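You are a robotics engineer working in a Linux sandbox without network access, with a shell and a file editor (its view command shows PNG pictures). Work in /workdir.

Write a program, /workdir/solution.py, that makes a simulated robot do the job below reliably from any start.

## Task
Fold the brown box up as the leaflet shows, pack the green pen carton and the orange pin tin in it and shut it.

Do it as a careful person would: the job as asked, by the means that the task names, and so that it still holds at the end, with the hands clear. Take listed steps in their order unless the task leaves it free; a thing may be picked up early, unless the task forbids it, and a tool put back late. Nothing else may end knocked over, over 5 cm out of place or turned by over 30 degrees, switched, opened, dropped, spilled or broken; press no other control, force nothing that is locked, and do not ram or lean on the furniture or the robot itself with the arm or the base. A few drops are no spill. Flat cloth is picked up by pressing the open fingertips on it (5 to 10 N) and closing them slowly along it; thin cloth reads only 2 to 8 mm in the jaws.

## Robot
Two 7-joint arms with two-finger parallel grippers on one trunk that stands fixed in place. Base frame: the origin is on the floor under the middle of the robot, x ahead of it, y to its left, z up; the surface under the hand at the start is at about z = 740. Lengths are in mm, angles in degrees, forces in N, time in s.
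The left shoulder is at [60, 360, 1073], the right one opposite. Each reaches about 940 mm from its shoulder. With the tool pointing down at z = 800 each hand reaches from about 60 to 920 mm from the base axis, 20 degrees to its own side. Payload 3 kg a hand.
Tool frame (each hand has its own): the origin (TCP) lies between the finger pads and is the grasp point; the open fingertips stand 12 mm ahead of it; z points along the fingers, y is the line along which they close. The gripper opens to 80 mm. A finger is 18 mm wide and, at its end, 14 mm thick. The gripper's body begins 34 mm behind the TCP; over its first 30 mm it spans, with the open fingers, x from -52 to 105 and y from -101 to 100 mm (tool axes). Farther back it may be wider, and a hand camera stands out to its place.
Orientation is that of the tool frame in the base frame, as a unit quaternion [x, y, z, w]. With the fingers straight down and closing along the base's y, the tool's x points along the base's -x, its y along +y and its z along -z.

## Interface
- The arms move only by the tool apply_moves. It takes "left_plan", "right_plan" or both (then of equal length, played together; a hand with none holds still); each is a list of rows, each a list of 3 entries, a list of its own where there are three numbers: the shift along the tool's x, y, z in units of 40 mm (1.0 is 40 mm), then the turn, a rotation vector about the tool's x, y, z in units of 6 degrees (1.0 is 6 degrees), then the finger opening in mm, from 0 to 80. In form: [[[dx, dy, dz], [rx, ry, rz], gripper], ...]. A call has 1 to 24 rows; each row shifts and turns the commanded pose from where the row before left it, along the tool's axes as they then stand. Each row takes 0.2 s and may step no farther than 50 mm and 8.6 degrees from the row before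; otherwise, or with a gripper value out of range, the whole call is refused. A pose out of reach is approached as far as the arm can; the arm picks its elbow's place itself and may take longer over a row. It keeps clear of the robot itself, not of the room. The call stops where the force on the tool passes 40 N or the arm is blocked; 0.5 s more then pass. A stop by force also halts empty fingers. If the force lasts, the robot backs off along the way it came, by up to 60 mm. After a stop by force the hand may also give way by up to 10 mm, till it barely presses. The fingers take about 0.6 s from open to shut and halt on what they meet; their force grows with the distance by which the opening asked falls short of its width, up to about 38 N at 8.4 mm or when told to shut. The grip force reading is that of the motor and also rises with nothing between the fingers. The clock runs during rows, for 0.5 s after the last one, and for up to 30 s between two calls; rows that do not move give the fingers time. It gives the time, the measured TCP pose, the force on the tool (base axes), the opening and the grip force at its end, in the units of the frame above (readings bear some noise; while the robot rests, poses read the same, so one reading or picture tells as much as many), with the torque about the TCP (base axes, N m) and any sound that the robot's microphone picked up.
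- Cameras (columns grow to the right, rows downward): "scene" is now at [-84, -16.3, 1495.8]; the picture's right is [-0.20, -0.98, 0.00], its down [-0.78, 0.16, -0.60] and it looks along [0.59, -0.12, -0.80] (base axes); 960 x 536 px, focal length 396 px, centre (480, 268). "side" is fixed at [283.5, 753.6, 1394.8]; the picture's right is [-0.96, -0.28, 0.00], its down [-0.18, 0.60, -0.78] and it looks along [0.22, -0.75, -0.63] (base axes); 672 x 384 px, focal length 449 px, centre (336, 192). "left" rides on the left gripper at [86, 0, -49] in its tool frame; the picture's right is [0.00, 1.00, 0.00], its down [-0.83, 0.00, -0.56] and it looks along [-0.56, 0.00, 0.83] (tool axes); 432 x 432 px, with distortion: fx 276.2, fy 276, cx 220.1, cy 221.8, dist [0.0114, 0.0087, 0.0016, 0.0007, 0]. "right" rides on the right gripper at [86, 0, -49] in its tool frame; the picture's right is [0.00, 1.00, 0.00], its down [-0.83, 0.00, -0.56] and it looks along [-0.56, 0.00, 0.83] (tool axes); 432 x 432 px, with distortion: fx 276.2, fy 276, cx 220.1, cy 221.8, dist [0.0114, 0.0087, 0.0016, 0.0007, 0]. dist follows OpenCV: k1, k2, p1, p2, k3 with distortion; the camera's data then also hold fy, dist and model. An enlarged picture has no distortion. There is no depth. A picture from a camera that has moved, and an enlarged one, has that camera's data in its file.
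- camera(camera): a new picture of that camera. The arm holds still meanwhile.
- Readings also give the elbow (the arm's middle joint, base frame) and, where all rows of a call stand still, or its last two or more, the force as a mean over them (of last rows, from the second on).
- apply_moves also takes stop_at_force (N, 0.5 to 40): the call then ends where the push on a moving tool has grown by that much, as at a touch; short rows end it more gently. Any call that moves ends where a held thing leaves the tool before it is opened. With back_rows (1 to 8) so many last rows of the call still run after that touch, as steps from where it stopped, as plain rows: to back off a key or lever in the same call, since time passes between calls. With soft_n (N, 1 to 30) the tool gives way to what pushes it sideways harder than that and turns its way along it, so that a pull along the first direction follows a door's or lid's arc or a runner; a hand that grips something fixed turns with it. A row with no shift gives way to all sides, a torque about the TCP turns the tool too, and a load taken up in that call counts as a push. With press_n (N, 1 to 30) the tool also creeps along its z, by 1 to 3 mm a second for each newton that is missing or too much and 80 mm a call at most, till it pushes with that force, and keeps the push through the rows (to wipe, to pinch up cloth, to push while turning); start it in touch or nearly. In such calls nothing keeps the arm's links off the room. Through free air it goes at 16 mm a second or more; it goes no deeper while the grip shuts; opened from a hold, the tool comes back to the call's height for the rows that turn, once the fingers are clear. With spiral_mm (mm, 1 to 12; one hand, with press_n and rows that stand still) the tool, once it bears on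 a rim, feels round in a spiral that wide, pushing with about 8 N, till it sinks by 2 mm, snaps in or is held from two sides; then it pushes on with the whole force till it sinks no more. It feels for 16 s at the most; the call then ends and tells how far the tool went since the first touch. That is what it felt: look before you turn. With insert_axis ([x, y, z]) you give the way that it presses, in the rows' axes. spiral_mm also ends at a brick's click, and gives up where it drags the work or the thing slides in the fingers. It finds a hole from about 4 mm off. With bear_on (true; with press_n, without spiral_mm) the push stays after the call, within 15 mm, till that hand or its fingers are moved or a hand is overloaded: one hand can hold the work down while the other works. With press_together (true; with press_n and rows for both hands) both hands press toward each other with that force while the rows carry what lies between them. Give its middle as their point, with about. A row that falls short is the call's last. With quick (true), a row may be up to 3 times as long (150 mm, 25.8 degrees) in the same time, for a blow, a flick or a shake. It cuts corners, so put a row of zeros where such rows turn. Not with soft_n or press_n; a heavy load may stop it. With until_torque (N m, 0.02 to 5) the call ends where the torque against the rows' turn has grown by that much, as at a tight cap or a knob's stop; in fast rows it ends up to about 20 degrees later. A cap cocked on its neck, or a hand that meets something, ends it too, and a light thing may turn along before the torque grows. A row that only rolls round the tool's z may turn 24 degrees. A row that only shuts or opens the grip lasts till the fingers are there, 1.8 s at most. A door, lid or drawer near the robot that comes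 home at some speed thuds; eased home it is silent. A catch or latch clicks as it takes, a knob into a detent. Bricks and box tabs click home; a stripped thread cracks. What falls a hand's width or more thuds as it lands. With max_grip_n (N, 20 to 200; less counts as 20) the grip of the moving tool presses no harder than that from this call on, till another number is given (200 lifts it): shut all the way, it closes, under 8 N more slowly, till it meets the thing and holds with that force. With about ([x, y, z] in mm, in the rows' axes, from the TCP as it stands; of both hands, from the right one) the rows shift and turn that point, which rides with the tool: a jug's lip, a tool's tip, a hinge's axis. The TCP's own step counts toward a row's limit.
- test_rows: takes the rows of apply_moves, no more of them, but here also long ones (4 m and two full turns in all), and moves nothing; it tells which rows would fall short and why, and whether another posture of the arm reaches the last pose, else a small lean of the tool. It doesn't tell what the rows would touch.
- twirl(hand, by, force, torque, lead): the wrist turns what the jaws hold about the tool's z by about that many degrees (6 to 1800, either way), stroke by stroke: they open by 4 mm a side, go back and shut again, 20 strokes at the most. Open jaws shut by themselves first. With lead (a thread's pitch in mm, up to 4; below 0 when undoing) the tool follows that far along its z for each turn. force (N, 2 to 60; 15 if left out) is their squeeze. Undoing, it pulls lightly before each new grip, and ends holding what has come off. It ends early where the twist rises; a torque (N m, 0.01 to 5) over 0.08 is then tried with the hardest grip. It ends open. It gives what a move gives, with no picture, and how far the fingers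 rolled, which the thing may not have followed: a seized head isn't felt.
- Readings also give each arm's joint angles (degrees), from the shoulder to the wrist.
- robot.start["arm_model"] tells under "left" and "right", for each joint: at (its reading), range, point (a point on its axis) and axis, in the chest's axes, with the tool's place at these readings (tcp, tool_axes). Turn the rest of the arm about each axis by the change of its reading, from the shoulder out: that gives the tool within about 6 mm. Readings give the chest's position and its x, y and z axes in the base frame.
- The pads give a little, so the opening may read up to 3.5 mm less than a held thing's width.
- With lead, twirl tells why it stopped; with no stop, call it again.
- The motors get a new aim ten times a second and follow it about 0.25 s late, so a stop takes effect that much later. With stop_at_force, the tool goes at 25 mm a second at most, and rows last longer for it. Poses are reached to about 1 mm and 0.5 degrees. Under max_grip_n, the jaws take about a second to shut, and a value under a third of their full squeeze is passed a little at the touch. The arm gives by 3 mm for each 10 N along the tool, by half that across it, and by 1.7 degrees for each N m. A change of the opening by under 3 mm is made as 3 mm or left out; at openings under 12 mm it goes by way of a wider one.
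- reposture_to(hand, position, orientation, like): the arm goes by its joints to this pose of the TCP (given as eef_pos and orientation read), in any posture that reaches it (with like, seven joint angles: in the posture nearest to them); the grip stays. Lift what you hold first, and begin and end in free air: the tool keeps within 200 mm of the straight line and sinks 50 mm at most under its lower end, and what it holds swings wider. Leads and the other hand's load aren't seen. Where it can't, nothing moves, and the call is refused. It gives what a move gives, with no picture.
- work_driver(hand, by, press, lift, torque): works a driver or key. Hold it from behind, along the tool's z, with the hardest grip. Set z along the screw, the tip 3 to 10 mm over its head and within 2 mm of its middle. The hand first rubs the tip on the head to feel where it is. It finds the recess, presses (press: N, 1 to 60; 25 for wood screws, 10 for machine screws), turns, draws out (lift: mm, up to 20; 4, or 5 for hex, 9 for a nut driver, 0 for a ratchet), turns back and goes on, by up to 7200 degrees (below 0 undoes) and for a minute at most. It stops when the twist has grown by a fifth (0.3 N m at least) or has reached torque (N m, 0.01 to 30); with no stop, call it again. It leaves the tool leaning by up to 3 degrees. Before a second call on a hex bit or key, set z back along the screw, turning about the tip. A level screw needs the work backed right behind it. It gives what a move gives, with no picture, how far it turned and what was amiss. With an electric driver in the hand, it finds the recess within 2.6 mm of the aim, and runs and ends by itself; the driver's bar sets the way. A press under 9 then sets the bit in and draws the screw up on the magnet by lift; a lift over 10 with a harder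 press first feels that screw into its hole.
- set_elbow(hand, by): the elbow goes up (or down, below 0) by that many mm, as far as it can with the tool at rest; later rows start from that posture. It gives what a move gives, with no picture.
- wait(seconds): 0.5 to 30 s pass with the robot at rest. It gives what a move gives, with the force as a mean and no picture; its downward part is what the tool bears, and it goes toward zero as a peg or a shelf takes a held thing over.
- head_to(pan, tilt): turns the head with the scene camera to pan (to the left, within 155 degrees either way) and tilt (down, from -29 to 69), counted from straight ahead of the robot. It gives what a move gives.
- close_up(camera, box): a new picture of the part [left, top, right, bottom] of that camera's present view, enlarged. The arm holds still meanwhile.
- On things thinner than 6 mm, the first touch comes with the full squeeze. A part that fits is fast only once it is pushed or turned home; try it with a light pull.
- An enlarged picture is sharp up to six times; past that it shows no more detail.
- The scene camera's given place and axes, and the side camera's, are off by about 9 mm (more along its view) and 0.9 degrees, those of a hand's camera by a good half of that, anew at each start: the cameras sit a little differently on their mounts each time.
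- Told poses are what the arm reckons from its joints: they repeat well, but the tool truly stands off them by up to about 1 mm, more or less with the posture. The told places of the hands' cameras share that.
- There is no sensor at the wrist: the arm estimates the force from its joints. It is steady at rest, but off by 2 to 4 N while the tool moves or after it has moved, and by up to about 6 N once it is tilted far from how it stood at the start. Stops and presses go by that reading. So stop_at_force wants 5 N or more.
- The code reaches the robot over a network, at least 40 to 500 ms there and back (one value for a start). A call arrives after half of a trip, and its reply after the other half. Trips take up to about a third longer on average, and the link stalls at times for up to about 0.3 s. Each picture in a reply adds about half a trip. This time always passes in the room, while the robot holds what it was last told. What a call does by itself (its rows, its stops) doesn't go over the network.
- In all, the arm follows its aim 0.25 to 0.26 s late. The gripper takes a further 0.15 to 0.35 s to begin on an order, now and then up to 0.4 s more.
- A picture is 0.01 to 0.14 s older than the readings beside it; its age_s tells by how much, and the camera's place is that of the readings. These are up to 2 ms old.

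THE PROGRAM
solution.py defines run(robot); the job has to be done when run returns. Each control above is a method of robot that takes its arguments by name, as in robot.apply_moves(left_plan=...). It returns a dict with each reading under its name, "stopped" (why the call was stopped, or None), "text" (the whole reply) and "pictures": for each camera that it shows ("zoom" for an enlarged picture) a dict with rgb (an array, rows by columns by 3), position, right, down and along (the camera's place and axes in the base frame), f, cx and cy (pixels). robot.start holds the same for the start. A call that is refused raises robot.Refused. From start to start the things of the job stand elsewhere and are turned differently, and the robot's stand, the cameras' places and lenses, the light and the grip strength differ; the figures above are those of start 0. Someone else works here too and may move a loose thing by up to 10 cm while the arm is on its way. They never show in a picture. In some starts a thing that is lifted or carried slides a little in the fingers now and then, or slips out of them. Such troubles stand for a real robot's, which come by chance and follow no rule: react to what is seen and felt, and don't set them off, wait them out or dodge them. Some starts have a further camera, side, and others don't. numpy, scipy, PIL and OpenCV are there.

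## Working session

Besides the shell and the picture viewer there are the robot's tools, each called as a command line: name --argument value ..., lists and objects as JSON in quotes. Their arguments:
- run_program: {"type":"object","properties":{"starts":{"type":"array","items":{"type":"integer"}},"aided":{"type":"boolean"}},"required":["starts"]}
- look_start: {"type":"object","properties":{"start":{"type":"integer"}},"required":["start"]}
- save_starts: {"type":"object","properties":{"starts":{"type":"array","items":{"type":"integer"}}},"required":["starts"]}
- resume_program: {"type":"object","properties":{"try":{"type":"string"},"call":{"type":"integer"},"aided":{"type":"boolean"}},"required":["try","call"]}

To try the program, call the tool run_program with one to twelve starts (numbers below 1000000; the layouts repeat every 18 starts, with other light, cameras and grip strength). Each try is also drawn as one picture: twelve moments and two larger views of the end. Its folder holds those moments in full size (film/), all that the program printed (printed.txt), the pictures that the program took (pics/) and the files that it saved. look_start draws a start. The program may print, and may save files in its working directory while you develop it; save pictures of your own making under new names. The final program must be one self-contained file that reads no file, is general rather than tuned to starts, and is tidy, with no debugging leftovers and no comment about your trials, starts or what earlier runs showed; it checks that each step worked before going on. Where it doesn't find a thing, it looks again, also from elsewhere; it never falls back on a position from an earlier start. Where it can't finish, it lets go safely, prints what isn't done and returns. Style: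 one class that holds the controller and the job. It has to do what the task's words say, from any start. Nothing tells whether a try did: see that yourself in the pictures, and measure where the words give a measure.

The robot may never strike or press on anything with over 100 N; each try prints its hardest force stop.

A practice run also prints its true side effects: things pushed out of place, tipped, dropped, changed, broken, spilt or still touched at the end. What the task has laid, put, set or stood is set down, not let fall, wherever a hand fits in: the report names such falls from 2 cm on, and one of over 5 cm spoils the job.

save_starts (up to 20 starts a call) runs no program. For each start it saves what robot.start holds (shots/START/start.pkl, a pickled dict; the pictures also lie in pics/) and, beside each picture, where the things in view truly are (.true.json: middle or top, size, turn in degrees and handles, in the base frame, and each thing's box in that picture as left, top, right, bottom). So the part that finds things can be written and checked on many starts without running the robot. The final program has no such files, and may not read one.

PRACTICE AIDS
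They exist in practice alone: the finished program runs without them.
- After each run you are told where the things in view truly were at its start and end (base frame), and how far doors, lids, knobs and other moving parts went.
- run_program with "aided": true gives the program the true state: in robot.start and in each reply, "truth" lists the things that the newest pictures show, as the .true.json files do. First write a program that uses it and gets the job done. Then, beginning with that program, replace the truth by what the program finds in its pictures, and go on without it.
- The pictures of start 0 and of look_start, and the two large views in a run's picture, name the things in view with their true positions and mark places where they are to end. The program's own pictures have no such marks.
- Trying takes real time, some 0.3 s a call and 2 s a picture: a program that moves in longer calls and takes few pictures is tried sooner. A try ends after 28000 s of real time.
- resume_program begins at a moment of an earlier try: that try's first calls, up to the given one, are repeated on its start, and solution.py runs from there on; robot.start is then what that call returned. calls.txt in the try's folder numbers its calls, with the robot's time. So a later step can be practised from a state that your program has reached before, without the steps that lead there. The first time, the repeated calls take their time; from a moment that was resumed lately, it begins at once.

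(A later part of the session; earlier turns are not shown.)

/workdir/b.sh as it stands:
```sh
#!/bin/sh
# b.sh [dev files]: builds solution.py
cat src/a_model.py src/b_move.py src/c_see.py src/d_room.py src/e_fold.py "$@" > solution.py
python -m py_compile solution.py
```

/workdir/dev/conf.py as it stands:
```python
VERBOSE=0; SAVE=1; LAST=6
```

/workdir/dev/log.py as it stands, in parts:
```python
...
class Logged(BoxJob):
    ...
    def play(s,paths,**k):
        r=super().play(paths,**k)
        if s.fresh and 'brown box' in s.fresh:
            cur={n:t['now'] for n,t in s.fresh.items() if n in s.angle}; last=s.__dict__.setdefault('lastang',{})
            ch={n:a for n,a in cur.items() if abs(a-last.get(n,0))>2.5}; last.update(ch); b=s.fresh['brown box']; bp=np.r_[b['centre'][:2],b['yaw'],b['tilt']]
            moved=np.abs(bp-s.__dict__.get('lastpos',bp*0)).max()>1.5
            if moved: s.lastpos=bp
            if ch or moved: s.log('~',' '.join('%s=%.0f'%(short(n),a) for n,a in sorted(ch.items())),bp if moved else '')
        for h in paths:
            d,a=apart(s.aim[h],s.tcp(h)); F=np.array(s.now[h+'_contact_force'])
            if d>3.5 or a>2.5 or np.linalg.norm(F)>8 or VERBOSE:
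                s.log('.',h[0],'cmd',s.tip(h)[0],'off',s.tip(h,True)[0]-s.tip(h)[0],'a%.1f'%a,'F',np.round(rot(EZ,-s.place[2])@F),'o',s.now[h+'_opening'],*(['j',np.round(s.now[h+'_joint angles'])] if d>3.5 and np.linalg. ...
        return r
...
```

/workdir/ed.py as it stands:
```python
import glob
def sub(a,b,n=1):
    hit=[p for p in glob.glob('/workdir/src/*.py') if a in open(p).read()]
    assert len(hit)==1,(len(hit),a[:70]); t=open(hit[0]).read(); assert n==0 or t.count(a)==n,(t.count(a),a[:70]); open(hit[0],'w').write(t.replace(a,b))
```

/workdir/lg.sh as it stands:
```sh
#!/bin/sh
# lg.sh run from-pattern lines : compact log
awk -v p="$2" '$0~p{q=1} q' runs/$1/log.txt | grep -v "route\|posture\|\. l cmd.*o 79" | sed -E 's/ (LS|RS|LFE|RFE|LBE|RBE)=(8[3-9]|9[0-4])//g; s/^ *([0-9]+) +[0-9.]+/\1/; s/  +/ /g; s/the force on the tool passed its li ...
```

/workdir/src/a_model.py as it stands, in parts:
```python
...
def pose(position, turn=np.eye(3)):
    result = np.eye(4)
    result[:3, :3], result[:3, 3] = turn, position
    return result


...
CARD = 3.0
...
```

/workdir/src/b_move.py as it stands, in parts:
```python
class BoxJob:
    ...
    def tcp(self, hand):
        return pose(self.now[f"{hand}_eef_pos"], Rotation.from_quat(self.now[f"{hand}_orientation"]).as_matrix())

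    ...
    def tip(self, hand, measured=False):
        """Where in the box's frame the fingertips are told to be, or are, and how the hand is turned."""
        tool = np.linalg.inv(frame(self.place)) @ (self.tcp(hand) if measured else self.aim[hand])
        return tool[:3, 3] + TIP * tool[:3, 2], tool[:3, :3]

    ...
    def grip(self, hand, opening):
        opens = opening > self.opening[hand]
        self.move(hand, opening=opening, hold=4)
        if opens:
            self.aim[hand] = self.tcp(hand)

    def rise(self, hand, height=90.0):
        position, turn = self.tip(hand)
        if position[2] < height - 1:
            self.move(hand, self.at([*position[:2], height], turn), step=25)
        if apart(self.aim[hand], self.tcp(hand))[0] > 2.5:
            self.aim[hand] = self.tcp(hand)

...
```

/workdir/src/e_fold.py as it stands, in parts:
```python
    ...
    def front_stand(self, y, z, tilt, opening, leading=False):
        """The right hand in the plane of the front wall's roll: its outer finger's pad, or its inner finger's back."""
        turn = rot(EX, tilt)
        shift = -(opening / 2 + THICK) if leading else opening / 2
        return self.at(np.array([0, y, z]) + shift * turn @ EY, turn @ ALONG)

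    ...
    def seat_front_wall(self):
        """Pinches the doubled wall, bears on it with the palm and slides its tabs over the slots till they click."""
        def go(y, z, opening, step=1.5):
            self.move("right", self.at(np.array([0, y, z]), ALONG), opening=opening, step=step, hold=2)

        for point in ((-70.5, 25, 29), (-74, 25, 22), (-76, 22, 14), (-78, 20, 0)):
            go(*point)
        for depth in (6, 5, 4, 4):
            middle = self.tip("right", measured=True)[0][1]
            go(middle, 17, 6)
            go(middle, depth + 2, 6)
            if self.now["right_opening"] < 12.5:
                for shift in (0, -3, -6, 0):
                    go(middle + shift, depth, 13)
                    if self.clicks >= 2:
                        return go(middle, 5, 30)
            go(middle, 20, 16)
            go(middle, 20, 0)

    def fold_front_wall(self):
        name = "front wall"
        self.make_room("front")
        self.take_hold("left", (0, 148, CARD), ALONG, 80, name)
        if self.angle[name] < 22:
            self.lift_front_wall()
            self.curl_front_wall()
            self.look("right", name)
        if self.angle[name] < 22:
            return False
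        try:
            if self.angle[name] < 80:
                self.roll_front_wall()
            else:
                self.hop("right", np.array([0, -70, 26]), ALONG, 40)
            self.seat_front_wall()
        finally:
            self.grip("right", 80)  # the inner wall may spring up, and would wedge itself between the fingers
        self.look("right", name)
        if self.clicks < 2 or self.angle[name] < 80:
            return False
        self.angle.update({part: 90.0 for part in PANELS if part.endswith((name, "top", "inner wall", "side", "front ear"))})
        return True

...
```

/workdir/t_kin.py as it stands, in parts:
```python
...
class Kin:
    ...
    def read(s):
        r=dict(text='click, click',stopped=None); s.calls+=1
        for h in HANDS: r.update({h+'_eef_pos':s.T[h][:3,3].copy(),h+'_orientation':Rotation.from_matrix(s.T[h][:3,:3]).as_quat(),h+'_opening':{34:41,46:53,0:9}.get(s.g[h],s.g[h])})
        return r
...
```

```bash
cd /workdir; for r in 061_start8 061_start17; do echo "#### $r"; ./lg.sh $r "curl_front_wall" 85 120 | awk '/==== [56]/{exit} {print}'; done
```

```text
#### 061_start8
163 > curl_front_wall
166 ~ FW=5 IW=94 WT=20 [ 499. -125. -1. 0.]
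166 . r cmd [ 0. -145.2 17.1] off [ 0.3 -1.2 1.5] a0.4 F [-2. -8. 4.] o 0.0
168 ~ FW=73 IW=70 WT=12 
170 ~ FW=36 IW=53 WT=8 
173 match right True est [ 498.1 -124.5 -0.8] FW=34 WT=16 IW=47 LBE=-23 RBE=-16 | err [-0.5 0.5 0.3] IW=53 WT=8
173 > roll_front_wall
175 ~ FW=63 IW=56 
176 ~ FW=79 IW=65 WT=11 
177 ~ FW=76 
178 ~ FW=86 IW=62 
179 ~ FW=88 IW=78 
180 ~ IW=101 WT=17 
181 ~ IW=116 
182 ~ IW=125 
182 > seat_front_wall
183 ~ IW=128 WT=20 
184 STOP row 5 (right hand): the held thing left the tool; the commanded pose [[-0.0, 0.0, -0.0], [-1.0, 1.0, -1.0]]
185 ~ IW=125 WT=31 [ 499. -128. -1. 0.]
186 ~ WT=42 
186 . r cmd [ -0. -76. 22.] off [ 0.7 -2. 2.1] a0.5 F [-4. -6. 8.] o 15.8
187 ~ WT=56 
187 . r cmd [ -0. -78. 20.] off [ 0.7 -3.4 2.3] a0.6 F [-3. -9. 7.] o 8.6
188 ~ IW=120 WT=59 
188 . r cmd [ -0. -81.4 17. ] off [0.9 0.1 4.9] a0.4 F [-5. -3. 17.] o 8.9
189 . r cmd [ -0. -81.4 8. ] off [ 1.6 -0.1 7.2] a0.4 F [-2. -4. 20.] o 8.9
190 ~ IW=108 WT=69 
190 . r cmd [ -0. -81.4 6. ] off [1.9 0.5 7.6] a0.5 F [-2. -2. 21.] o 12.9
191 . r cmd [ -0. -84.4 6. ] off [1.8 3. 7.6] a0.5 F [-0. 2. 20.] o 13.5
192 . r cmd [ -0. -87.4 6. ] off [1.8 5.1 7.7] a0.6 F [ 0. 10. 17.] o 13.5
193 . r cmd [ -0. -81.4 6. ] off [1.7 0. 7.7] a0.5 F [-4. -3. 21.] o 12.9
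194 ~ IW=111 WT=63 
195 ~ IW=117 
197 . r cmd [ 0. -82. 7.] off [ 0.7 -0.6 7.1] a0.4 F [-5. -3. 21.] o 8.9
198 ~ IW=105 WT=69 
198 . r cmd [ 0. -82. 5.] off [1.3 1.5 8.4] a0.7 F [-7. -2. 23.] o 13.9
199 . r cmd [ -0. -85. 5.] off [1.3 4.1 8.4] a0.7 F [-5. 5. 21.] o 13.9
200 . r cmd [ -0. -88. 5.] off [1.1 6.3 8.6] a0.7 F [-4. 11. 21.] o 13.9
201 . r cmd [ 0. -82. 5.] off [1.2 1.1 8.6] a0.6 F [-4. -2. 23.] o 13.2
202 ~ IW=110 WT=64 [ 500. -129. -1. 2.]
203 ~ IW=116 
205 ~ [ 500. -129. -1. 0.]
205 . r cmd [ -0. -82.2 6. ] off [ 0.8 -0.4 8.1] a0.5 F [-8. -6. 26.] o 9.2
206 ~ IW=105 WT=69 
206 . r cmd [ -0. -82.2 4. ] off [1.3 1.4 9.5] a0.7 F [-6. -2. 27.] o 13.5
207 . r cmd [ -0. -85.2 4. ] off [1.3 4. 9.5] a0.7 F [-6. 4. 26.] o 13.9
208 . r cmd [ 0. -88.2 4. ] off [1.4 6.4 9.5] a0.8 F [-6. 10. 26.] o 14.2
209 . r cmd [ -0. -82.2 4. ] off [1.4 1.1 9.4] a0.7 F [-6. -1. 27.] o 13.5
210 ~ IW=111 WT=63 
211 ~ IW=117 
213 . r cmd [ -0. -82.6 6. ] off [ 0.8 -0.6 8.3] a0.4 F [-6. -3. 24.] o 8.9
214 ~ IW=106 WT=69 
214 . r cmd [ -0. -82.6 4. ] off [1. 1.3 9.5] a0.7 F [-7. -2. 25.] o 13.5
215 . r cmd [ -0. -85.6 4. ] off [1. 3.9 9.5] a0.7 F [-5. 4. 24.] o 13.9
216 . r cmd [ 0. -88.6 4. ] off [1.2 6.6 9.4] a0.8 F [-5. 9. 25.] o 14.2
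217 . r cmd [ -0. -82.6 4. ] off [1.2 1.1 9.6] a0.7 F [-6. -1. 26.] o 13.5
218 ~ IW=111 WT=63 [ 500. -129. -1. 2.]
219 ~ IW=117 
220 ~ FW=53 IW=74 WT=40 [ 500. -129. -1. 0.]
223 match right True est [ 499.9 -129.9 -1. ] FW=53 WT=29 IW=86 LBE=-23 RBE=-15 | err [-0.3 -0.4 0.1] IW=73 WT=40
223 => False est [ 499.9 -129.9 -1. ] FW=53 WT=29 IW=86 LBE=-23 RBE=-15 | err [-0.3 -0.4 0.1] IW=73 WT=40
#### 061_start17
165 > curl_front_wall
168 ~ FW=16 IW=51 WT=18 [548. 70. -4. 0.]
168 . r cmd [ 0. -145.2 17.1] off [ 1.5 -3.1 1.4] a0.4 F [ -3. -13. 7.] o 0.0
170 ~ FW=87 IW=28 WT=9 [548. 71. -4. 2.]
172 ~ FW=46 [548. 70. -4. 0.]
175 match right True est [548.3 70. -4.5] FW=57 LBE=-20 RBE=-16 | err [ 0.3 -0.2 -0.1] IW=25 WT=7 FW=46
175 > roll_front_wall
177 ~ FW=73 
178 ~ FW=90 [548. 70. -4. 2.]
179 ~ BW=4 IW=35 LFE=104 RFE=102 WT=15 [548. 70. -4. 4.]
179 . r cmd [ -0. -81.3 60.6] off [ 1.8 -2.2 0.7] a0.4 F [ 1. -9. 2.] o 49.7
180 ~ BW=0 IW=44 LFE=101 RFE=98 [548. 70. -4. 0.]
181 ~ IW=60 WT=23 
182 ~ IW=94 
183 ~ IW=114 WT=20 
184 ~ IW=123 
184 > seat_front_wall
185 ~ IW=128 
186 ~ WT=29 
187 ~ IW=123 WT=45 
188 ~ WT=57 
188 . r cmd [ -0. -78. 20.] off [ 0.9 -1.2 2.3] a0.4 F [-4. -3. 9.] o 8.6
189 ~ IW=120 
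189 . r cmd [ -0. -79.2 17. ] off [0.8 0. 5.1] a0.3 F [-2. -0. 12.] o 8.9
190 ~ WT=60 
190 . r cmd [ -0. -79.2 8. ] off [ 1.8 0.1 10.9] a0.5 F [-5. -4. 25.] o 8.9
191 ~ IW=108 WT=68 
191 . r cmd [ -0. -79.2 6. ] off [1.6 1.4 7.1] a0.6 F [-2. -1. 15.] o 13.2
192 . r cmd [ -0. -82.2 6. ] off [1.7 3.5 7. ] a0.6 F [-1. 3. 16.] o 13.2
193 . r cmd [ -0. -85.2 6. ] off [1.5 5.7 7.2] a0.6 F [ 0. 9. 13.] o 13.4
194 . r cmd [ -0. -79.2 6. ] off [1.4 0.5 7. ] a0.6 F [-5. -4. 18.] o 13.0
195 ~ IW=112 WT=63 [548. 69. -4. 2.]
196 ~ IW=117 
198 ~ [548. 69. -4. 0.]
198 . r cmd [ -0. -78.8 7. ] off [ 0.7 -1. 6.9] a0.1 F [-5. -7. 14.] o 9.1
199 ~ IW=106 WT=69 
199 . r cmd [ -0. -78.8 5. ] off [1.6 1. 8.1] a0.7 F [-4. -6. 15.] o 13.2
200 . r cmd [ -0. -81.8 5. ] off [1.5 3.6 8.2] a0.7 F [-2. 0. 14.] o 13.2
201 . r cmd [ -0. -84.8 5. ] off [1.4 6. 8.2] a0.5 F [ 1. 6. 13.] o 13.4
202 . r cmd [ -0. -78.8 5. ] off [1.4 1. 8.1] a0.7 F [-1. -7. 16.] o 13.2
203 ~ IW=112 WT=62 [548. 69. -4. 2.]
204 ~ IW=117 
206 ~ [548. 69. -4. 0.]
206 . r cmd [ -0. -79. 6.] off [ 0.8 -1. 8. ] a0.2 F [-3. -8. 16.] o 9.1
207 ~ IW=107 WT=69 
207 . r cmd [ -0. -79. 4.] off [1.3 0.5 9. ] a0.8 F [-3. -7. 17.] o 13.0
208 . r cmd [ -0. -82. 4.] off [1.3 3. 9. ] a0.8 F [-3. -1. 17.] o 13.2
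209 . r cmd [ -0. -85. 4.] off [1.7 5.7 9.2] a0.8 F [-2. 4. 15.] o 13.4
210 . r cmd [ -0. -79. 4.] off [1.6 0.9 9. ] a0.9 F [-6. -8. 18.] o 13.0
211 ~ BW=3 IW=110 WT=63 [548. 69. -4. 3.]
212 ~ IW=116 
214 ~ BW=0 [549. 69. -4. 0.]
214 . r cmd [ -0. -78.8 6. ] off [ 0.9 -1.1 7.7] a0.4 F [-5. -9. 14.] o 9.1
215 ~ IW=107 WT=69 
215 . r cmd [ -0. -78.8 4. ] off [1.4 0.7 9.3] a0.9 F [-3. -7. 15.] o 13.2
216 . r cmd [ -0. -81.8 4. ] off [1.3 3.3 9.3] a0.8 F [-1. 0. 14.] o 13.2
217 . r cmd [ -0. -84.8 4. ] off [1.3 5.7 9. ] a0.7 F [ 0. 6. 13.] o 13.4
218 . r cmd [ -0. -78.8 4. ] off [1.3 0.7 9.1] a0.9 F [-5. -7. 17.] o 13.2
219 ~ BW=3 IW=111 WT=63 [549. 69. -4. 3.]
220 ~ IW=116 
221 ~ BW=-0 FW=52 IW=74 WT=39 [549. 69. -4. 0.]
224 match right True est [548.9 67.6 -4.4] FW=52 WT=27 IW=81 LBE=-20 RBE=-16 | err [ 0.1 -0.9 -0.2] IW=73 WT=39
224 => False est [548.9 67.6 -4.4] FW=52 WT=27 IW=81 LBE=-20 RBE=-16 | err [ 0.1 -0.9 -0.2] IW=73 WT=39
```

```bash
cd /workdir; cat > /tmp/e.py <<'E'
s=open('src/e_fold.py').read()
a=s.index('        for depth in (6, 5, 4, 4):'); b=s.index('    def fold_front_wall')
s=s[:a]+'''        middle = self.tip("right", measured=True)[0][1]
        go(middle, 17, 6)
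        go(middle, 8, 6)
        for depth, squeeze in ((6, 5), (5, 3), (4, 5), (4, 0), (4, 4)):
            go(middle, depth, 13)
            if self.clicks >= 2:
                return go(middle, 5, 30)
            go(middle, depth, squeeze)
            for shift in (-4, 4, 0):
                go(middle + shift, depth, squeeze)

'''+s[b:]
open('src/e_fold.py','w').write(s)
E
PYTHONPATH=. python /tmp/e.py; cat > dev/seat.py <<'E'

def run(robot):
    j=Logged(robot); j.working={'left','right'}; j.place=np.array(PLACE); j.opening={'left':80,'right':35}
    j.aim={'left':pose([0,0,-6.4])@j.tcp('left'),'right':j.front_stand(-84,26,0,35)}
    try: j.seat_front_wall(); j.grip('right',80); j.rise('right')
    except Exception: print(traceback.format_exc()[-500:])
E
echo "VERBOSE=1; SAVE=0; PLACE=(498.1,-124.5,-0.8)" > dev/conf.py; ./b.sh dev/log.py dev/seat.py
```

```text
(no output)
```

resume_program --try "061_start8" --call 182 --aided true

```text
start 8: the program ran to its end; ended at 414 s after 33 calls; force stops 2, the hardest at 40 N; side effects: sbox is still touched; sbox inner is still touched; picture: runs/062_start8/film.png
truly, at the start (base frame, mm): brown box middle [538.0, 124.0, 742.0], turned -23.0 degrees; green pen carton middle [481.0, -225.0, 749.0], turned 102.0 degrees; brown box inside top [539.0, 125.0, 743.0], turned -23.0 degrees; orange pin tin middle [741.0, -204.0, 749.0], turned 16.0 degrees; brown box inner wall middle [471.0, -33.0, 742.0], turned to 0.0 degrees (shut 90.0, open 0.0); brown box wall top middle [483.0, -5.0, 742.0], turned to -0.0 degrees (shut 90.0, open 0.0); brown box right front ear middle [606.0, -22.0, 742.0], turned to 0.0 degrees (shut 90.0, open 0.0); brown box front wall middle [495.0, 23.0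, 742.0], turned to 0.0 degrees (shut 90.0, open 0.0); brown box back wall middle [581.0, 224.0, 742.0], turned to -0.1 degrees (shut 90.0, open 0.0); brown box left side middle [428.0, 170.0, 742.0], turned to -0.0 degrees (shut 90.0, open 0.0); brown box left back ear middle [470.0, 269.0, 742.0], turned to -0.0 degrees (shut 90.0, open 0.0); brown box right side middle [648.0, 77.0, 742.0], turned to -0.0 degrees (shut 90.0, open 0.0); brown box right back ear middle [690.0, 176.0, 742.0], turned to -0.0 degrees (shut 90.0, open 0.0); brown box left front ear middle [386.0, 71.0, 742.0], turned to -0.0 degrees (shut 90.0, open 0.0); brown box lid middle [621.0, 320.0, 742.0], turned to 0.1 degrees (shut 90.0, open 0.0); brown box left lid wing middle [523.0, 365.0, 742.0], turned to -0.0 degrees (shut 90.0, open 0.0)
truly, at the end (base frame, mm): brown box middle [552.0, 119.0, 741.0], turned -24.0 degrees; green pen carton middle [792.0, -276.0, 749.0], turned 0.0 degrees; brown box inside top [553.0, 121.0, 743.0], turned -24.0 degrees; orange pin tin middle [741.0, -204.0, 749.0], turned 16.0 degrees; brown box front wall middle [508.0, 19.0, 741.0], turned to 0.0 degrees (shut 90.0, open 0.0); brown box wall top middle [496.0, -9.0, 741.0], turned to -0.3 degrees (shut 90.0, open 0.0); brown box inner wall middle [483.0, -37.0, 741.0], turned to 0.3 degrees (shut 90.0, open 0.0); brown box left front ear middle [400.0, 69.0, 742.0], turned to 0.0 degrees (shut 90.0, open 0.0); brown box right front ear middle [618.0, -27.0, 742.0], turned to 0.0 degrees (shut 90.0, open 0.0); brown box left side middle [443.0, 167.0, 741.0], turned to 0.0 degrees (shut 90.0, open 0.0); brown box right side middle [661.0, 71.0, 742.0], turned to 0.0 degrees (shut 90.0, open 0.0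); brown box back wall middle [596.0, 219.0, 741.0], turned to -0.0 degrees (shut 90.0, open 0.0); brown box left back ear middle [487.0, 266.0, 742.0], turned to 0.0 degrees (shut 90.0, open 0.0); brown box right back ear middle [704.0, 170.0, 742.0], turned to -0.0 degrees (shut 90.0, open 0.0); brown box lid middle [638.0, 314.0, 741.0], turned to -0.0 degrees (shut 90.0, open 0.0); brown box left lid wing middle [541.0, 361.0, 742.0], turned to 0.0 degrees (shut 90.0, open 0.0)
truly, parts that move: brown box inner wall turns from 90 (shut) to 0 (open) degrees: 0 at the start, 0 to 0.4 on the way, 0.3 at the end; brown box wall top turns from 90 (shut) to 0 (open) degrees: -0 at the start, -0.3 to 0.1 on the way, -0.3 at the end; brown box right front ear turns from 90 (shut) to 0 (open) degrees: 0 at the start, 0 to 0 on the way, 0 at the end; brown box front wall turns from 90 (shut) to 0 (open) degrees: 0 at the start, -0.1 to 0 on the way, 0 at the end; brown box back wall turns from 90 (shut) to 0 (open) degrees: -0.1 at the start, -0.1 to 0 on the way, -0 at the end; brown box left side turns from 90 (shut) to 0 (open) degrees: -0 at the start, -0 to -0 on the way, 0 at the end; brown box left back ear turns from 90 (shut) to 0 (open) degrees: -0 at the start, -0 to 0.1 on the way, 0 at the end; brown box right side turns from 90 (shut) to 0 (open) degrees: -0 at the start, -0 to 0.1 on the way, 0 at the end
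```

```bash
cd /workdir; ./lg.sh $(ls runs | tail -1) "seat" 70 120
```

```text
0 > seat_front_wall
1 ~ [552. 119. -24. 0.]
1 . r cmd [ 0. -70.5 25. ] off [-0.2 0.4 0.1] a0.3 F [-2. 1. 1.] o 29.0
2 . r cmd [ 0. -74. 25.] off [-0.3 0.5 0. ] a0.2 F [-2. -1. 2.] o 22.1
3 . r cmd [ 0. -76. 22.] off [-0.5 0.1 -0.1] a0.3 F [-1. 1. 1.] o 14.2
4 . r cmd [ 0. -78. 20.] off [0.1 0.1 0. ] a0.3 F [-2. 1. 1.] o 0.0
5 . r cmd [ 0. -77.9 17. ] off [-0.4 -0.2 0.1] a0.3 F [-1. -0. 0.] o 5.9
6 . r cmd [ 0. -77.9 8. ] off [ 0. -0.5 -0.6] a0.3 F [ 0. -1. 0.] o 5.9
7 . r cmd [ 0. -77.9 6. ] off [-0.5 -0.4 0.2] a0.3 F [ 1. -1. 0.] o 12.9
8 . r cmd [ 0. -77.9 6. ] off [-0.2 -0.1 -0.4] a0.3 F [-1. -1. 1.] o 4.0
9 . r cmd [ 0. -81.9 6. ] off [-0.3 -0. -0.1] a0.3 F [-1. -0. 0.] o 4.0
10 . r cmd [ 0. -73.9 6. ] off [-0.6 -0.7 -0.1] a0.3 F [-1. -0. 0.] o 4.0
11 . r cmd [ 0. -77.9 6. ] off [-0.5 -0.4 0.4] a0.3 F [-2. 1. -1.] o 4.0
12 . r cmd [ 0. -77.9 5. ] off [-0.2 -0.3 0. ] a0.3 F [-2. 1. -1.] o 12.9
13 . r cmd [ 0. -77.9 5. ] off [-0.4 -0.3 0.2] a0.3 F [-2. 1. -1.] o 2.0
14 . r cmd [ 0. -81.9 5. ] off [-0.3 0.1 0. ] a0.3 F [0. 0. 0.] o 2.0
15 . r cmd [ 0. -73.9 5. ] off [ 0.2 -0.8 0. ] a0.3 F [-1. -1. -2.] o 2.0
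16 . r cmd [ 0. -77.9 5. ] off [ 0. -0.1 -0.1] a0.3 F [-1. -0. -1.] o 2.0
17 . r cmd [ 0. -77.9 4. ] off [-0.3 -0.1 0. ] a0.3 F [-2. -1. -1.] o 12.9
18 . r cmd [ 0. -77.9 4. ] off [-0.4 -0.1 0.2] a0.4 F [-2. -1. -0.] o 4.0
19 . r cmd [ 0. -81.9 4. ] off [-0.4 0.1 0. ] a0.4 F [-1. -0. -1.] o 4.0
20 . r cmd [ 0. -73.9 4. ] off [-0.1 -0.2 -0.5] a0.4 F [-2. -1. -1.] o 4.0
21 . r cmd [ 0. -77.9 4. ] off [-0.2 0.4 -0.3] a0.4 F [-3. 1. -1.] o 4.0
22 . r cmd [ 0. -77.9 4. ] off [-0.4 0.4 -0.1] a0.4 F [-3. 1. -1.] o 12.9
23 . r cmd [ 0. -77.9 4. ] off [-0.2 0.1 0.1] a0.4 F [-1. -1. -1.] o 0.0
24 . r cmd [ 0. -81.9 4. ] off [-0.5 0.3 -0.5] a0.4 F [-2. -0. -0.] o 0.0
25 . r cmd [ 0. -73.9 4. ] off [ 0.5 -0.6 -0.3] a0.4 F [-1. -1. 1.] o 0.0
26 . r cmd [ 0. -77.9 4. ] off [ 0.1 -0.3 0.3] a0.4 F [-2. -0. -1.] o 0.0
27 . r cmd [ 0. -77.9 4. ] off [-0.4 -0.2 0. ] a0.3 F [-2. -1. -0.] o 12.9
28 . r cmd [ 0. -77.9 4. ] off [-0.6 -0.2 0.1] a0.3 F [-1. -1. -0.] o 4.0
29 . r cmd [ 0. -81.9 4. ] off [-0.2 0.2 -0.3] a0.3 F [-1. -0. 0.] o 4.0
30 . r cmd [ 0. -73.9 4. ] off [-0.5 -0.5 0.4] a0.3 F [-1. 1. 0.] o 4.0
31 . r cmd [ 0. -77.9 4. ] off [ 0.3 -0.2 -0.4] a0.3 F [-1. 0. 0.] o 4.0
32 . r cmd [ 0. -77.9 4. ] off [-0.3 -0.1 0.1] a0.2 F [-1. 0. 0.] o 79.5
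33 . r cmd [ -0.3 -78. 90. ] off [ 0.3 -1.1 0.2] a0.0 F [-1. -1. -1.] o 79.5
```

```bash
cd /workdir; cat > /tmp/e.py <<'E'
from ed import sub
sub('''        middle = self.tip("right", measured=True)[0][1]
        go(middle, 17, 6)
''','''        if self.now["right_opening"] < 2 * CARD + 1:
            raise InterruptedError("the wall isn't in the fingers")
        middle = self.tip("right", measured=True)[0][1]
        go(middle, 17, 6)
''')
E
PYTHONPATH=. python /tmp/e.py; echo "VERBOSE=1; SAVE=0; PLACE=(548.3,70,-4.5)" > dev/conf.py; ./b.sh dev/log.py dev/seat.py
```

```text
(no output)
```

resume_program --try "061_start17" --call 184 --aided true

```text
start 17: the program ran to its end; ended at 408 s after 31 calls; force stops 0; side effects: sbox back is still touched; sbox lid is still touched; picture: runs/063_start17/film.png
truly, at the start (base frame, mm): brown box middle [448.0, 276.0, 741.0], turned -13.0 degrees; green pen carton middle [404.0, -44.0, 749.0], turned 102.0 degrees; brown box inside top [449.0, 278.0, 743.0], turned -13.0 degrees; orange pin tin middle [624.0, 46.0, 749.0], turned 79.0 degrees; brown box left side middle [332.0, 303.0, 741.0], turned to 0.0 degrees (shut 90.0, open 0.0); brown box back wall middle [473.0, 383.0, 741.0], turned to -0.0 degrees (shut 90.0, open 0.0); brown box left back ear middle [357.0, 408.0, 741.0], turned to 0.0 degrees (shut 90.0, open 0.0); brown box left front ear middle [308.0, 198.0, 741.0], turned to -0.0 degrees (shut 90.0, open 0.0); brown box front wall middle [424.0, 170.0, 741.0], turned to -0.0 degrees (shut 90.0, open 0.0); brown box right side middle [564.0, 249.0, 741.0], turned to 0.0 degrees (shut 90.0, open 0.0); brown box lid middle [496.0, 484.0, 741.0], turned to 0.0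 degrees (shut 90.0, open 0.0); brown box left lid wing middle [392.0, 512.0, 741.0], turned to 0.0 degrees (shut 90.0, open 0.0); brown box wall top middle [417.0, 140.0, 741.0], turned to -0.0 degrees (shut 90.0, open 0.0); brown box right back ear middle [588.0, 354.0, 741.0], turned to 0.0 degrees (shut 90.0, open 0.0); brown box right front ear middle [540.0, 144.0, 741.0], turned to -0.0 degrees (shut 90.0, open 0.0); brown box inner wall middle [410.0, 110.0, 741.0], turned to -0.0 degrees (shut 90.0, open 0.0)
truly, at the end (base frame, mm): brown box middle [549.0, 67.0, 741.0], turned -4.0 degrees; green pen carton middle [322.0, -46.0, 749.0], turned 105.0 degrees; brown box inside top [549.0, 69.0, 743.0], turned -4.0 degrees; orange pin tin middle [733.0, -72.0, 749.0], turned 93.0 degrees; brown box wall top middle [543.0, -11.0, 797.0], turned to 79.8 degrees (shut 90.0, open 0.0); brown box back wall middle [557.0, 176.0, 741.0], turned to 0.0 degrees (shut 90.0, open 0.0); brown box inner wall middle [543.0, -7.0, 771.0], turned to 99.3 degrees (shut 90.0, open 0.0); brown box lid middle [565.0, 280.0, 741.0], turned to 0.0 degrees (shut 90.0, open 0.0); brown box front wall middle [542.0, -14.0, 769.0], turned to 89.6 degrees (shut 90.0, open 0.0); brown box left front ear middle [480.0, -6.0, 770.0], turned to 89.6 degrees (shut 90.0, open 0.0); brown box right front ear middle [605.0, -16.0, 770.0], turned to 89.6 degrees (shut 90.0, open 0.0); brown box right back ear middle [659.0, 165.0, 769.0], turned to -20.6 degrees (shut 90.0, open 0.0); brown box left back ear middle [455.0, 181.0, 769.0], turned to -18.7 degrees (shut 90.0, open 0.0); brown box right lid wing middle [673.0, 275.0, 742.0], turned to 0.2 degrees (shut 90.0, open 0.0); brown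 box left lid wing middle [457.0, 292.0, 742.0], turned to 0.3 degrees (shut 90.0, open 0.0); brown box left side middle [457.0, 74.0, 769.0], turned to 88.9 degrees (shut 90.0, open 0.0)
truly, parts that move: brown box left side turns from 90 (shut) to 0 (open) degrees: 0 at the start, 0 to 150.3 on the way, 88.9 at the end; brown box back wall turns from 90 (shut) to 0 (open) degrees: -0 at the start, -0.2 to 1.4 on the way, 0 at the end; brown box left back ear turns from 90 (shut) to 0 (open) degrees: 0 at the start, -41.7 to 0 on the way, -18.7 at the end; brown box left front ear turns from 90 (shut) to 0 (open) degrees: -0 at the start, -41.7 to 157.4 on the way, 89.6 at the end; brown box front wall turns from 90 (shut) to 0 (open) degrees: -0 at the start, -0 to 90.6 on the way, 89.6 at the end; brown box right side turns from 90 (shut) to 0 (open) degrees: 0 at the start, 0 to 151.5 on the way, 88.9 at the end; brown box lid turns from 90 (shut) to 0 (open) degrees: 0 at the start, -0.1 to 0.2 on the way, 0 at the end; brown box left lid wing turns from 90 (shut) to 0 (open) degrees: 0 at the start, 0 to 0.4 on the way, 0.3 at the end
```

```bash
cd /workdir; ./lg.sh $(ls runs | tail -1) "seat" 50 120
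```

```text
0 > seat_front_wall
1 STOP row 4 (right hand): the held thing left the tool; the commanded pose [[1.0, -0.0, -0.0], [0.0, -1.0, 0.0]]
2 ~ FW=90 IW=130 LBE=-19 RBE=-21 WT=17 [548. 67. -4. 0.]
2 . r cmd [ 0. -70.5 25. ] off [ 1.6 -1.1 1.4] a0.3 F [ 2. -5. 2.] o 28.6
3 ~ WT=24 
3 . r cmd [ -0. -74. 25.] off [2. 0. 1.3] a0.4 F [ 3. -2. 2.] o 23.3
4 ~ IW=126 WT=39 
4 . r cmd [ -0. -76. 22.] off [ 1.4 -1.7 3.7] a0.4 F [-0. -5. 9.] o 16.1
5 ~ IW=123 WT=55 
5 . r cmd [ -0. -78. 20.] off [ 1.5 -3.1 3.7] a0.5 F [ -1. -10. 12.] o 9.1
6 ~ WT=59 
6 . r cmd [ -0. -81.1 17. ] off [ 1.6 -0.2 6.3] a0.5 F [-1. -6. 16.] o 8.9
7 ~ IW=119 
7 . r cmd [ -0. -81.1 8. ] off [ 2.6 -0.1 10.5] a0.5 F [-3. -9. 23.] o 9.1
8 ~ IW=112 WT=63 
8 . r cmd [ -0. -81.1 6. ] off [1.2 1.6 7.6] a0.4 F [-0. -1. 14.] o 13.4
9 ~ IW=114 WT=66 
9 . r cmd [ -0. -81.1 6. ] off [ 1.7 -0.5 7.6] a0.5 F [-2. -6. 17.] o 9.1
10 . r cmd [ -0. -85.1 6. ] off [1.7 3.5 7.6] a0.5 F [-0. 4. 14.] o 9.1
11 . r cmd [ 0. -77.1 6. ] off [ 2. -4.3 7.6] a0.5 F [ -5. -14. 20.] o 9.1
12 . r cmd [ -0. -81.1 6. ] off [ 2. -0.2 7.6] a0.4 F [-2. -6. 17.] o 9.1
13 ~ IW=108 WT=69 
13 . r cmd [ -0. -81.1 5. ] off [1.9 0.7 8.1] a0.6 F [-2. -5. 18.] o 13.0
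14 . r cmd [ -0. -81.1 5. ] off [ 1.8 -0.2 8.1] a0.5 F [-4. -8. 21.] o 9.1
15 . r cmd [ -0. -85.1 5. ] off [1.8 3.7 8.1] a0.5 F [ 1. 3. 15.] o 9.1
16 . r cmd [ 0. -77.1 5. ] off [ 1.9 -4.1 8. ] a0.6 F [ -4. -17. 24.] o 9.1
17 . r cmd [ -0. -81.1 5. ] off [ 1.9 -0.2 8. ] a0.5 F [-2. -8. 18.] o 9.1
18 . r cmd [ -0. -81.1 4. ] off [1.9 0.5 9.1] a0.6 F [-4. -9. 22.] o 13.2
19 . r cmd [ -0. -81.1 4. ] off [ 1.9 -0. 9. ] a0.4 F [ -5. -11. 23.] o 9.1
20 . r cmd [ -0. -85.1 4. ] off [2. 3.8 9. ] a0.5 F [-1. 0. 18.] o 9.1
21 . r cmd [ 0. -77.1 4. ] off [ 2. -4.1 8.9] a0.6 F [ -4. -19. 25.] o 9.1
22 ~ WT=71 
22 . r cmd [ -0. -81.1 4. ] off [ 2. -0.1 8.9] a0.5 F [ -2. -10. 24.] o 9.1
23 ~ IW=101 WT=78 
23 . r cmd [ -0. -81.1 4. ] off [2.2 0.8 8.2] a0.5 F [ 1. -4. 16.] o 13.2
24 ! heard: click, click
24 ~ WT=81 
24 . r cmd [ -0. -81.1 4. ] off [ 2.3 -0.2 7.9] a0.5 F [ 1. -7. 19.] o 9.1
25 . r cmd [ -0. -85.1 4. ] off [2.3 3.7 7.9] a0.4 F [ 2. 3. 14.] o 9.1
26 . r cmd [ 0. -77.1 4. ] off [ 2.2 -4.1 7.8] a0.6 F [ -3. -14. 22.] o 9.1
27 . r cmd [ -0. -81.1 4. ] off [ 2.3 -0.1 7.8] a0.5 F [ 1. -6. 19.] o 9.1
28 . r cmd [ -0. -81.1 4. ] off [2.3 0.4 7.8] a0.4 F [ 3. -2. 13.] o 13.2
29 . r cmd [ -0. -81.1 5. ] off [2.3 0.3 6.8] a0.4 F [ 1. -2. 14.] o 30.0
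30 . r cmd [ -0. -81.1 5. ] off [2.3 0.7 7.1] a0.4 F [ 3. -1. 1.] o 79.9 j [ -4. 48. 40. 112. -50. 39. 72.]
31 . r cmd [ 2.3 -80.4 90. ] off [-2.4 -0.6 -6.1] a0.6 F [1. 0. 1.] o 79.9 j [ -8. 40. 46. 115. -42. 44. 68.]
```

```bash
cd /workdir; cat > /tmp/e.py <<'E'
s=open('src/e_fold.py').read()
a=s.index('        middle = self.tip("right", measured=True)[0][1]\n'); b=s.index('    def fold_front_wall')
s=s[:a]+'''        middle, depth = self.tip("right", measured=True)[0][1], 6
        go(middle, 17, 8.5)
        for opening in (8.5, 8.5, 13, 0, 8, 13, 0, 9, 13, 0, 8, 13):
            go(middle, depth, opening)
            if self.clicks >= 2:
                return go(middle, depth, 30)
            depth = np.clip(depth + (self.now["right_contact_force"][2] - 28) / 2.5, -3, 8)

'''+s[b:]
open('src/e_fold.py','w').write(s)
E
PYTHONPATH=. python /tmp/e.py; ./b.sh dev/log.py dev/seat.py
```

```text
(no output)
```

resume_program --try "061_start17" --call 184 --aided true

```text
start 17: the program ran to its end; ended at 374 s after 9 calls; force stops 3, the hardest at 44 N; side effects: sbox front is still touched; sbox inner is still touched; sbox back is still touched; sbox lid is still touched; picture: runs/064_start17/film.png
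truly, at the start (base frame, mm): brown box middle [448.0, 276.0, 741.0], turned -13.0 degrees; green pen carton middle [404.0, -44.0, 749.0], turned 102.0 degrees; brown box inside top [449.0, 278.0, 743.0], turned -13.0 degrees; orange pin tin middle [624.0, 46.0, 749.0], turned 79.0 degrees; brown box left side middle [332.0, 303.0, 741.0], turned to 0.0 degrees (shut 90.0, open 0.0); brown box back wall middle [473.0, 383.0, 741.0], turned to -0.0 degrees (shut 90.0, open 0.0); brown box left back ear middle [357.0, 408.0, 741.0], turned to 0.0 degrees (shut 90.0, open 0.0); brown box left front ear middle [308.0, 198.0, 741.0], turned to -0.0 degrees (shut 90.0, open 0.0); brown box front wall middle [424.0, 170.0, 741.0], turned to -0.0 degrees (shut 90.0, open 0.0); brown box right side middle [564.0, 249.0, 741.0], turned to 0.0 degrees (shut 90.0, open 0.0); brown box lid middle [496.0, 484.0, 741.0], turned to 0.0 degrees (shut 90.0, open 0.0); brown box left lid wing middle [392.0, 512.0, 741.0], turned to 0.0 degrees (shut 90.0, open 0.0); brown box wall top middle [417.0, 140.0, 741.0], turned to -0.0 degrees (shut 90.0, open 0.0); brown box right back ear middle [588.0, 354.0, 741.0], turned to 0.0 degrees (shut 90.0, open 0.0); brown box right front ear middle [540.0, 144.0, 741.0], turned to -0.0 degrees (shut 90.0, open 0.0); brown box inner wall middle [410.0, 110.0, 741.0], turned to -0.0 degrees (shut 90.0, open 0.0)
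truly, at the end (base frame, mm): brown box middle [551.0, 68.0, 741.0], turned -4.0 degrees; green pen carton middle [322.0, -46.0, 749.0], turned 105.0 degrees; brown box inside top [551.0, 70.0, 743.0], turned -4.0 degrees; orange pin tin middle [733.0, -72.0, 749.0], turned 93.0 degrees; brown box inner wall middle [545.0, -7.0, 773.0], turned to 119.5 degrees (shut 90.0, open 0.0); brown box front wall middle [545.0, -13.0, 769.0], turned to 90.5 degrees (shut 90.0, open 0.0); brown box wall top middle [545.0, -10.0, 798.0], turned to 60.0 degrees (shut 90.0, open 0.0); brown box back wall middle [559.0, 177.0, 741.0], turned to -0.0 degrees (shut 90.0, open 0.0); brown box lid middle [567.0, 280.0, 741.0], turned to 0.0 degrees (shut 90.0, open 0.0); brown box right back ear middle [661.0, 165.0, 769.0], turned to -20.6 degrees (shut 90.0, open 0.0); brown box left back ear middle [458.0, 181.0, 769.0], turned to -18.8 degrees (shut 90.0, open 0.0); brown box right side middle [643.0, 61.0, 769.0], turned to 88.4 degrees (shut 90.0, open 0.0); brown box left side middle [459.0, 75.0, 769.0], turned to 88.1 degrees (shut 90.0, open 0.0); brown box right lid wing middle [676.0, 276.0, 742.0], turned to 0.2 degrees (shut 90.0, open 0.0); brown box left lid wing middle [460.0, 292.0, 742.0], turned to 0.3 degrees (shut 90.0, open 0.0); brown box lid flap middle [575.0, 380.0, 742.0], turned to 0.0 degrees (shut 90.0, open 0.0)
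truly, parts that move: brown box left side turns from 90 (shut) to 0 (open) degrees: 0 at the start, 0 to 88.1 on the way, 88.1 at the end; brown box back wall turns from 90 (shut) to 0 (open) degrees: -0 at the start, -0 to -0 on the way, -0 at the end; brown box left back ear turns from 90 (shut) to 0 (open) degrees: 0 at the start, -18.8 to 0 on the way, -18.8 at the end; brown box left front ear turns from 90 (shut) to 0 (open) degrees: -0 at the start, -0 to -0 on the way, -0 at the end; brown box front wall turns from 90 (shut) to 0 (open) degrees: -0 at the start, -0 to 90.6 on the way, 90.5 at the end; brown box right side turns from 90 (shut) to 0 (open) degrees: 0 at the start, 0 to 88.4 on the way, 88.4 at the end; brown box lid turns from 90 (shut) to 0 (open) degrees: 0 at the start, 0 to 0 on the way, 0 at the end; brown box left lid wing turns from 90 (shut) to 0 (open) degrees: 0 at the start, 0 to 0.3 on the way, 0.3 at the end
^^^^^^
  File "solution.py", line 391, in move
    return self.play({hand: poses or [self.aim[hand]]}, **how)
           ~~~~~~~~~^^^^^^^^^^^^^^^^^^^^^^^^^^^^^^^^^^^^^^^^^^
  File "solution.py", line 1296, in play
    r=super().play(paths,**k)
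  File "solution.py", line 386, in play
    raise InterruptedError(stopped)
InterruptedError: stopped in row 13 (right hand): the force on the tool passed its limit at 44 N (the readings are from after the stop); the commanded pose is now the measured one
```

```bash
cd /workdir; ./lg.sh $(ls runs | tail -1) "seat" 50 120 | tail -n +8
```

```text
4 . r cmd [ -0. -76. 22.] off [ 1.4 -1.7 3.7] a0.4 F [-0. -5. 9.] o 16.1
5 ~ IW=123 WT=55 
5 . r cmd [ -0. -78. 20.] off [ 1.5 -3.1 3.7] a0.5 F [ -1. -10. 12.] o 9.1
6 ~ WT=58 
6 . r cmd [ -0. -81.1 17. ] off [ 1.6 -0.2 6.4] a0.6 F [-1. -5. 16.] o 8.6
7 STOP row 8 (right hand): LIMIT at 40 N (t [[1.0, -1.0, 3.0], [-1.0, -3.0, 8.0]]
8 STOP row 13 (right hand): LIMIT at 41 N ( [[0.0, -1.0, 4.0], [-2.0, -2.0, 5.0]]
9 STOP row 13 (right hand): LIMIT at 44 N ( [[0.0, -0.0, 4.0], [-2.0, -0.0, 5.0]]
9 interrupted: row 13 (right hand): LIMIT
```

```bash
cd /workdir; cat > /tmp/e.py <<'E'
s=open('src/e_fold.py').read()
a=s.index('        middle, depth = self.tip("right", measured=True)[0][1], 6\n'); b=s.index('    def fold_front_wall')
s=s[:a]+'''        middle, depth = self.tip("right", measured=True)[0][1], 6
        go(middle, 20, 13)
        go(middle, 20, 9)
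        for opening in (9, 9, 13, 0, 13, 7, 13, 0, 13, 5, 13):
            go(middle, depth, opening)
            if self.clicks >= 2:
                return go(middle, depth, 30)
            depth = np.clip(depth + (self.now["right_contact_force"][2] - 28) / 2.5, -3, 8)

'''+s[b:]
open('src/e_fold.py','w').write(s)
E
PYTHONPATH=. python /tmp/e.py; sed -i "s/'o',s.now\[h+'_opening'\],/'o',s.now[h+'_opening'],'g%.0f'%s.now[h+'_gripper_force'],/" dev/log.py; ./b.sh dev/log.py dev/seat.py
```

```text
(no output)
```

resume_program --try "061_start17" --call 184 --aided true

```text
start 17: the program ran to its end; ended at 384 s after 16 calls; force stops 0; side effects: sbox back is still touched; sbox lid is still touched; picture: runs/065_start17/film.png
truly, at the start (base frame, mm): brown box middle [448.0, 276.0, 741.0], turned -13.0 degrees; green pen carton middle [404.0, -44.0, 749.0], turned 102.0 degrees; brown box inside top [449.0, 278.0, 743.0], turned -13.0 degrees; orange pin tin middle [624.0, 46.0, 749.0], turned 79.0 degrees; brown box left side middle [332.0, 303.0, 741.0], turned to 0.0 degrees (shut 90.0, open 0.0); brown box back wall middle [473.0, 383.0, 741.0], turned to -0.0 degrees (shut 90.0, open 0.0); brown box left back ear middle [357.0, 408.0, 741.0], turned to 0.0 degrees (shut 90.0, open 0.0); brown box left front ear middle [308.0, 198.0, 741.0], turned to -0.0 degrees (shut 90.0, open 0.0); brown box front wall middle [424.0, 170.0, 741.0], turned to -0.0 degrees (shut 90.0, open 0.0); brown box right side middle [564.0, 249.0, 741.0], turned to 0.0 degrees (shut 90.0, open 0.0); brown box lid middle [496.0, 484.0, 741.0], turned to 0.0 degrees (shut 90.0, open 0.0); brown box left lid wing middle [392.0, 512.0, 741.0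], turned to 0.0 degrees (shut 90.0, open 0.0); brown box wall top middle [417.0, 140.0, 741.0], turned to -0.0 degrees (shut 90.0, open 0.0); brown box right back ear middle [588.0, 354.0, 741.0], turned to 0.0 degrees (shut 90.0, open 0.0); brown box right front ear middle [540.0, 144.0, 741.0], turned to -0.0 degrees (shut 90.0, open 0.0); brown box inner wall middle [410.0, 110.0, 741.0], turned to -0.0 degrees (shut 90.0, open 0.0)
truly, at the end (base frame, mm): brown box middle [548.0, 67.0, 741.0], turned -4.0 degrees; green pen carton middle [322.0, -46.0, 749.0], turned 105.0 degrees; brown box inside top [548.0, 69.0, 743.0], turned -4.0 degrees; orange pin tin middle [733.0, -72.0, 749.0], turned 93.0 degrees; brown box wall top middle [542.0, -11.0, 797.0], turned to 80.6 degrees (shut 90.0, open 0.0); brown box back wall middle [556.0, 176.0, 741.0], turned to -0.0 degrees (shut 90.0, open 0.0); brown box inner wall middle [543.0, -7.0, 771.0], turned to 98.6 degrees (shut 90.0, open 0.0); brown box front wall middle [542.0, -14.0, 769.0], turned to 89.6 degrees (shut 90.0, open 0.0); brown box lid middle [564.0, 280.0, 741.0], turned to 0.0 degrees (shut 90.0, open 0.0); brown box left front ear middle [480.0, -6.0, 770.0], turned to 89.6 degrees (shut 90.0, open 0.0); brown box right back ear middle [658.0, 165.0, 769.0], turned to -20.6 degrees (shut 90.0, open 0.0); brown box left back ear middle [455.0, 180.0, 769.0], turned to -18.7 degrees (shut 90.0, open 0.0); brown box right lid wing middle [672.0, 275.0, 742.0], turned to 0.2 degrees (shut 90.0, open 0.0); brown box left lid wing middle [457.0, 291.0, 742.0], turned to 0.3 degrees (shut 90.0, open 0.0); brown box right side middle [640.0, 60.0, 769.0], turned to 88.9 degrees (shut 90.0, open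 0.0); brown box left side middle [456.0, 74.0, 769.0], turned to 88.9 degrees (shut 90.0, open 0.0)
truly, parts that move: brown box left side turns from 90 (shut) to 0 (open) degrees: 0 at the start, 0 to 88.9 on the way, 88.9 at the end; brown box back wall turns from 90 (shut) to 0 (open) degrees: -0 at the start, -0 to -0 on the way, -0 at the end; brown box left back ear turns from 90 (shut) to 0 (open) degrees: 0 at the start, -18.8 to 0 on the way, -18.7 at the end; brown box left front ear turns from 90 (shut) to 0 (open) degrees: -0 at the start, -0 to 89.6 on the way, 89.6 at the end; brown box front wall turns from 90 (shut) to 0 (open) degrees: -0 at the start, -0 to 90.6 on the way, 89.6 at the end; brown box right side turns from 90 (shut) to 0 (open) degrees: 0 at the start, 0 to 88.9 on the way, 88.9 at the end; brown box lid turns from 90 (shut) to 0 (open) degrees: 0 at the start, 0 to 0 on the way, 0 at the end; brown box left lid wing turns from 90 (shut) to 0 (open) degrees: 0 at the start, 0 to 0.3 on the way, 0.3 at the end
```

```bash
cd /workdir; ./lg.sh $(ls runs | tail -1) "seat" 50 120 | tail -n +8
```

```text
4 . r cmd [ -0. -76. 22.] off [ 1.4 -1.7 3.7] a0.4 F [-0. -5. 9.] o 16.1 g14
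5 ~ IW=123 WT=55 
5 . r cmd [ -0. -78. 20.] off [ 1.5 -3.1 3.7] a0.5 F [ -1. -10. 12.] o 9.1 g24
6 ~ WT=50 
6 . r cmd [ -0. -81.1 20. ] off [0.5 1.7 2.2] a0.4 F [1. 1. 5.] o 13.4 g2
7 STOP row 3 (right hand): the held thing left the tool; the commanded pose [[0.0, -0.0, 1.0], [2.0, 0.0, 1.0]]
8 ~ WT=57 
8 . r cmd [ -0. -81.1 20. ] off [0.9 0. 1.4] a0.3 F [1. 0. 4.] o 9.8 g6
9 ~ IW=119 
9 . r cmd [ 0. -81.1 6. ] off [ 1.5 -0.1 7.9] a0.4 F [-2. -5. 18.] o 9.6 g5
10 ~ IW=116 WT=62 
10 . r cmd [ 0. -81.1 2.2] off [ 1.8 0.2 11.4] a0.5 F [-5. -8. 28.] o 10.1 g6
11 ~ IW=104 WT=70 
11 . r cmd [ 0. -81.1 2.2] off [ 1.9 1.9 10.8] a0.7 F [-3. -3. 26.] o 14.2 g4
12 ~ IW=110 
12 . r cmd [ 0. -81.1 1.4] off [ 2. -0.4 11.7] a0.5 F [-4. -9. 26.] o 9.1 g35
13 ! heard: click, click
13 ~ IW=99 WT=81 
13 . r cmd [ 0. -81.1 0.8] off [ 2.2 1.2 10.9] a1.1 F [-4. -9. 26.] o 13.0 g0
14 . r cmd [ 0. -81.1 0.8] off [ 2.2 0.9 10.9] a0.7 F [-2. -7. 24.] o 30.0 g0
15 . r cmd [ 0. -81.1 0.8] off [ 2.3 1. 10.9] a0.7 F [-2. -6. 24.] o 79.4 g0
16 . r cmd [ 2.3 -80.1 90. ] off [ -1.5 0.1 -11.3] a0.9 F [ 0. -0. -0.] o 79.4 g0 j [ -9. 41. 46. 114. -43. 44. 68.]
```

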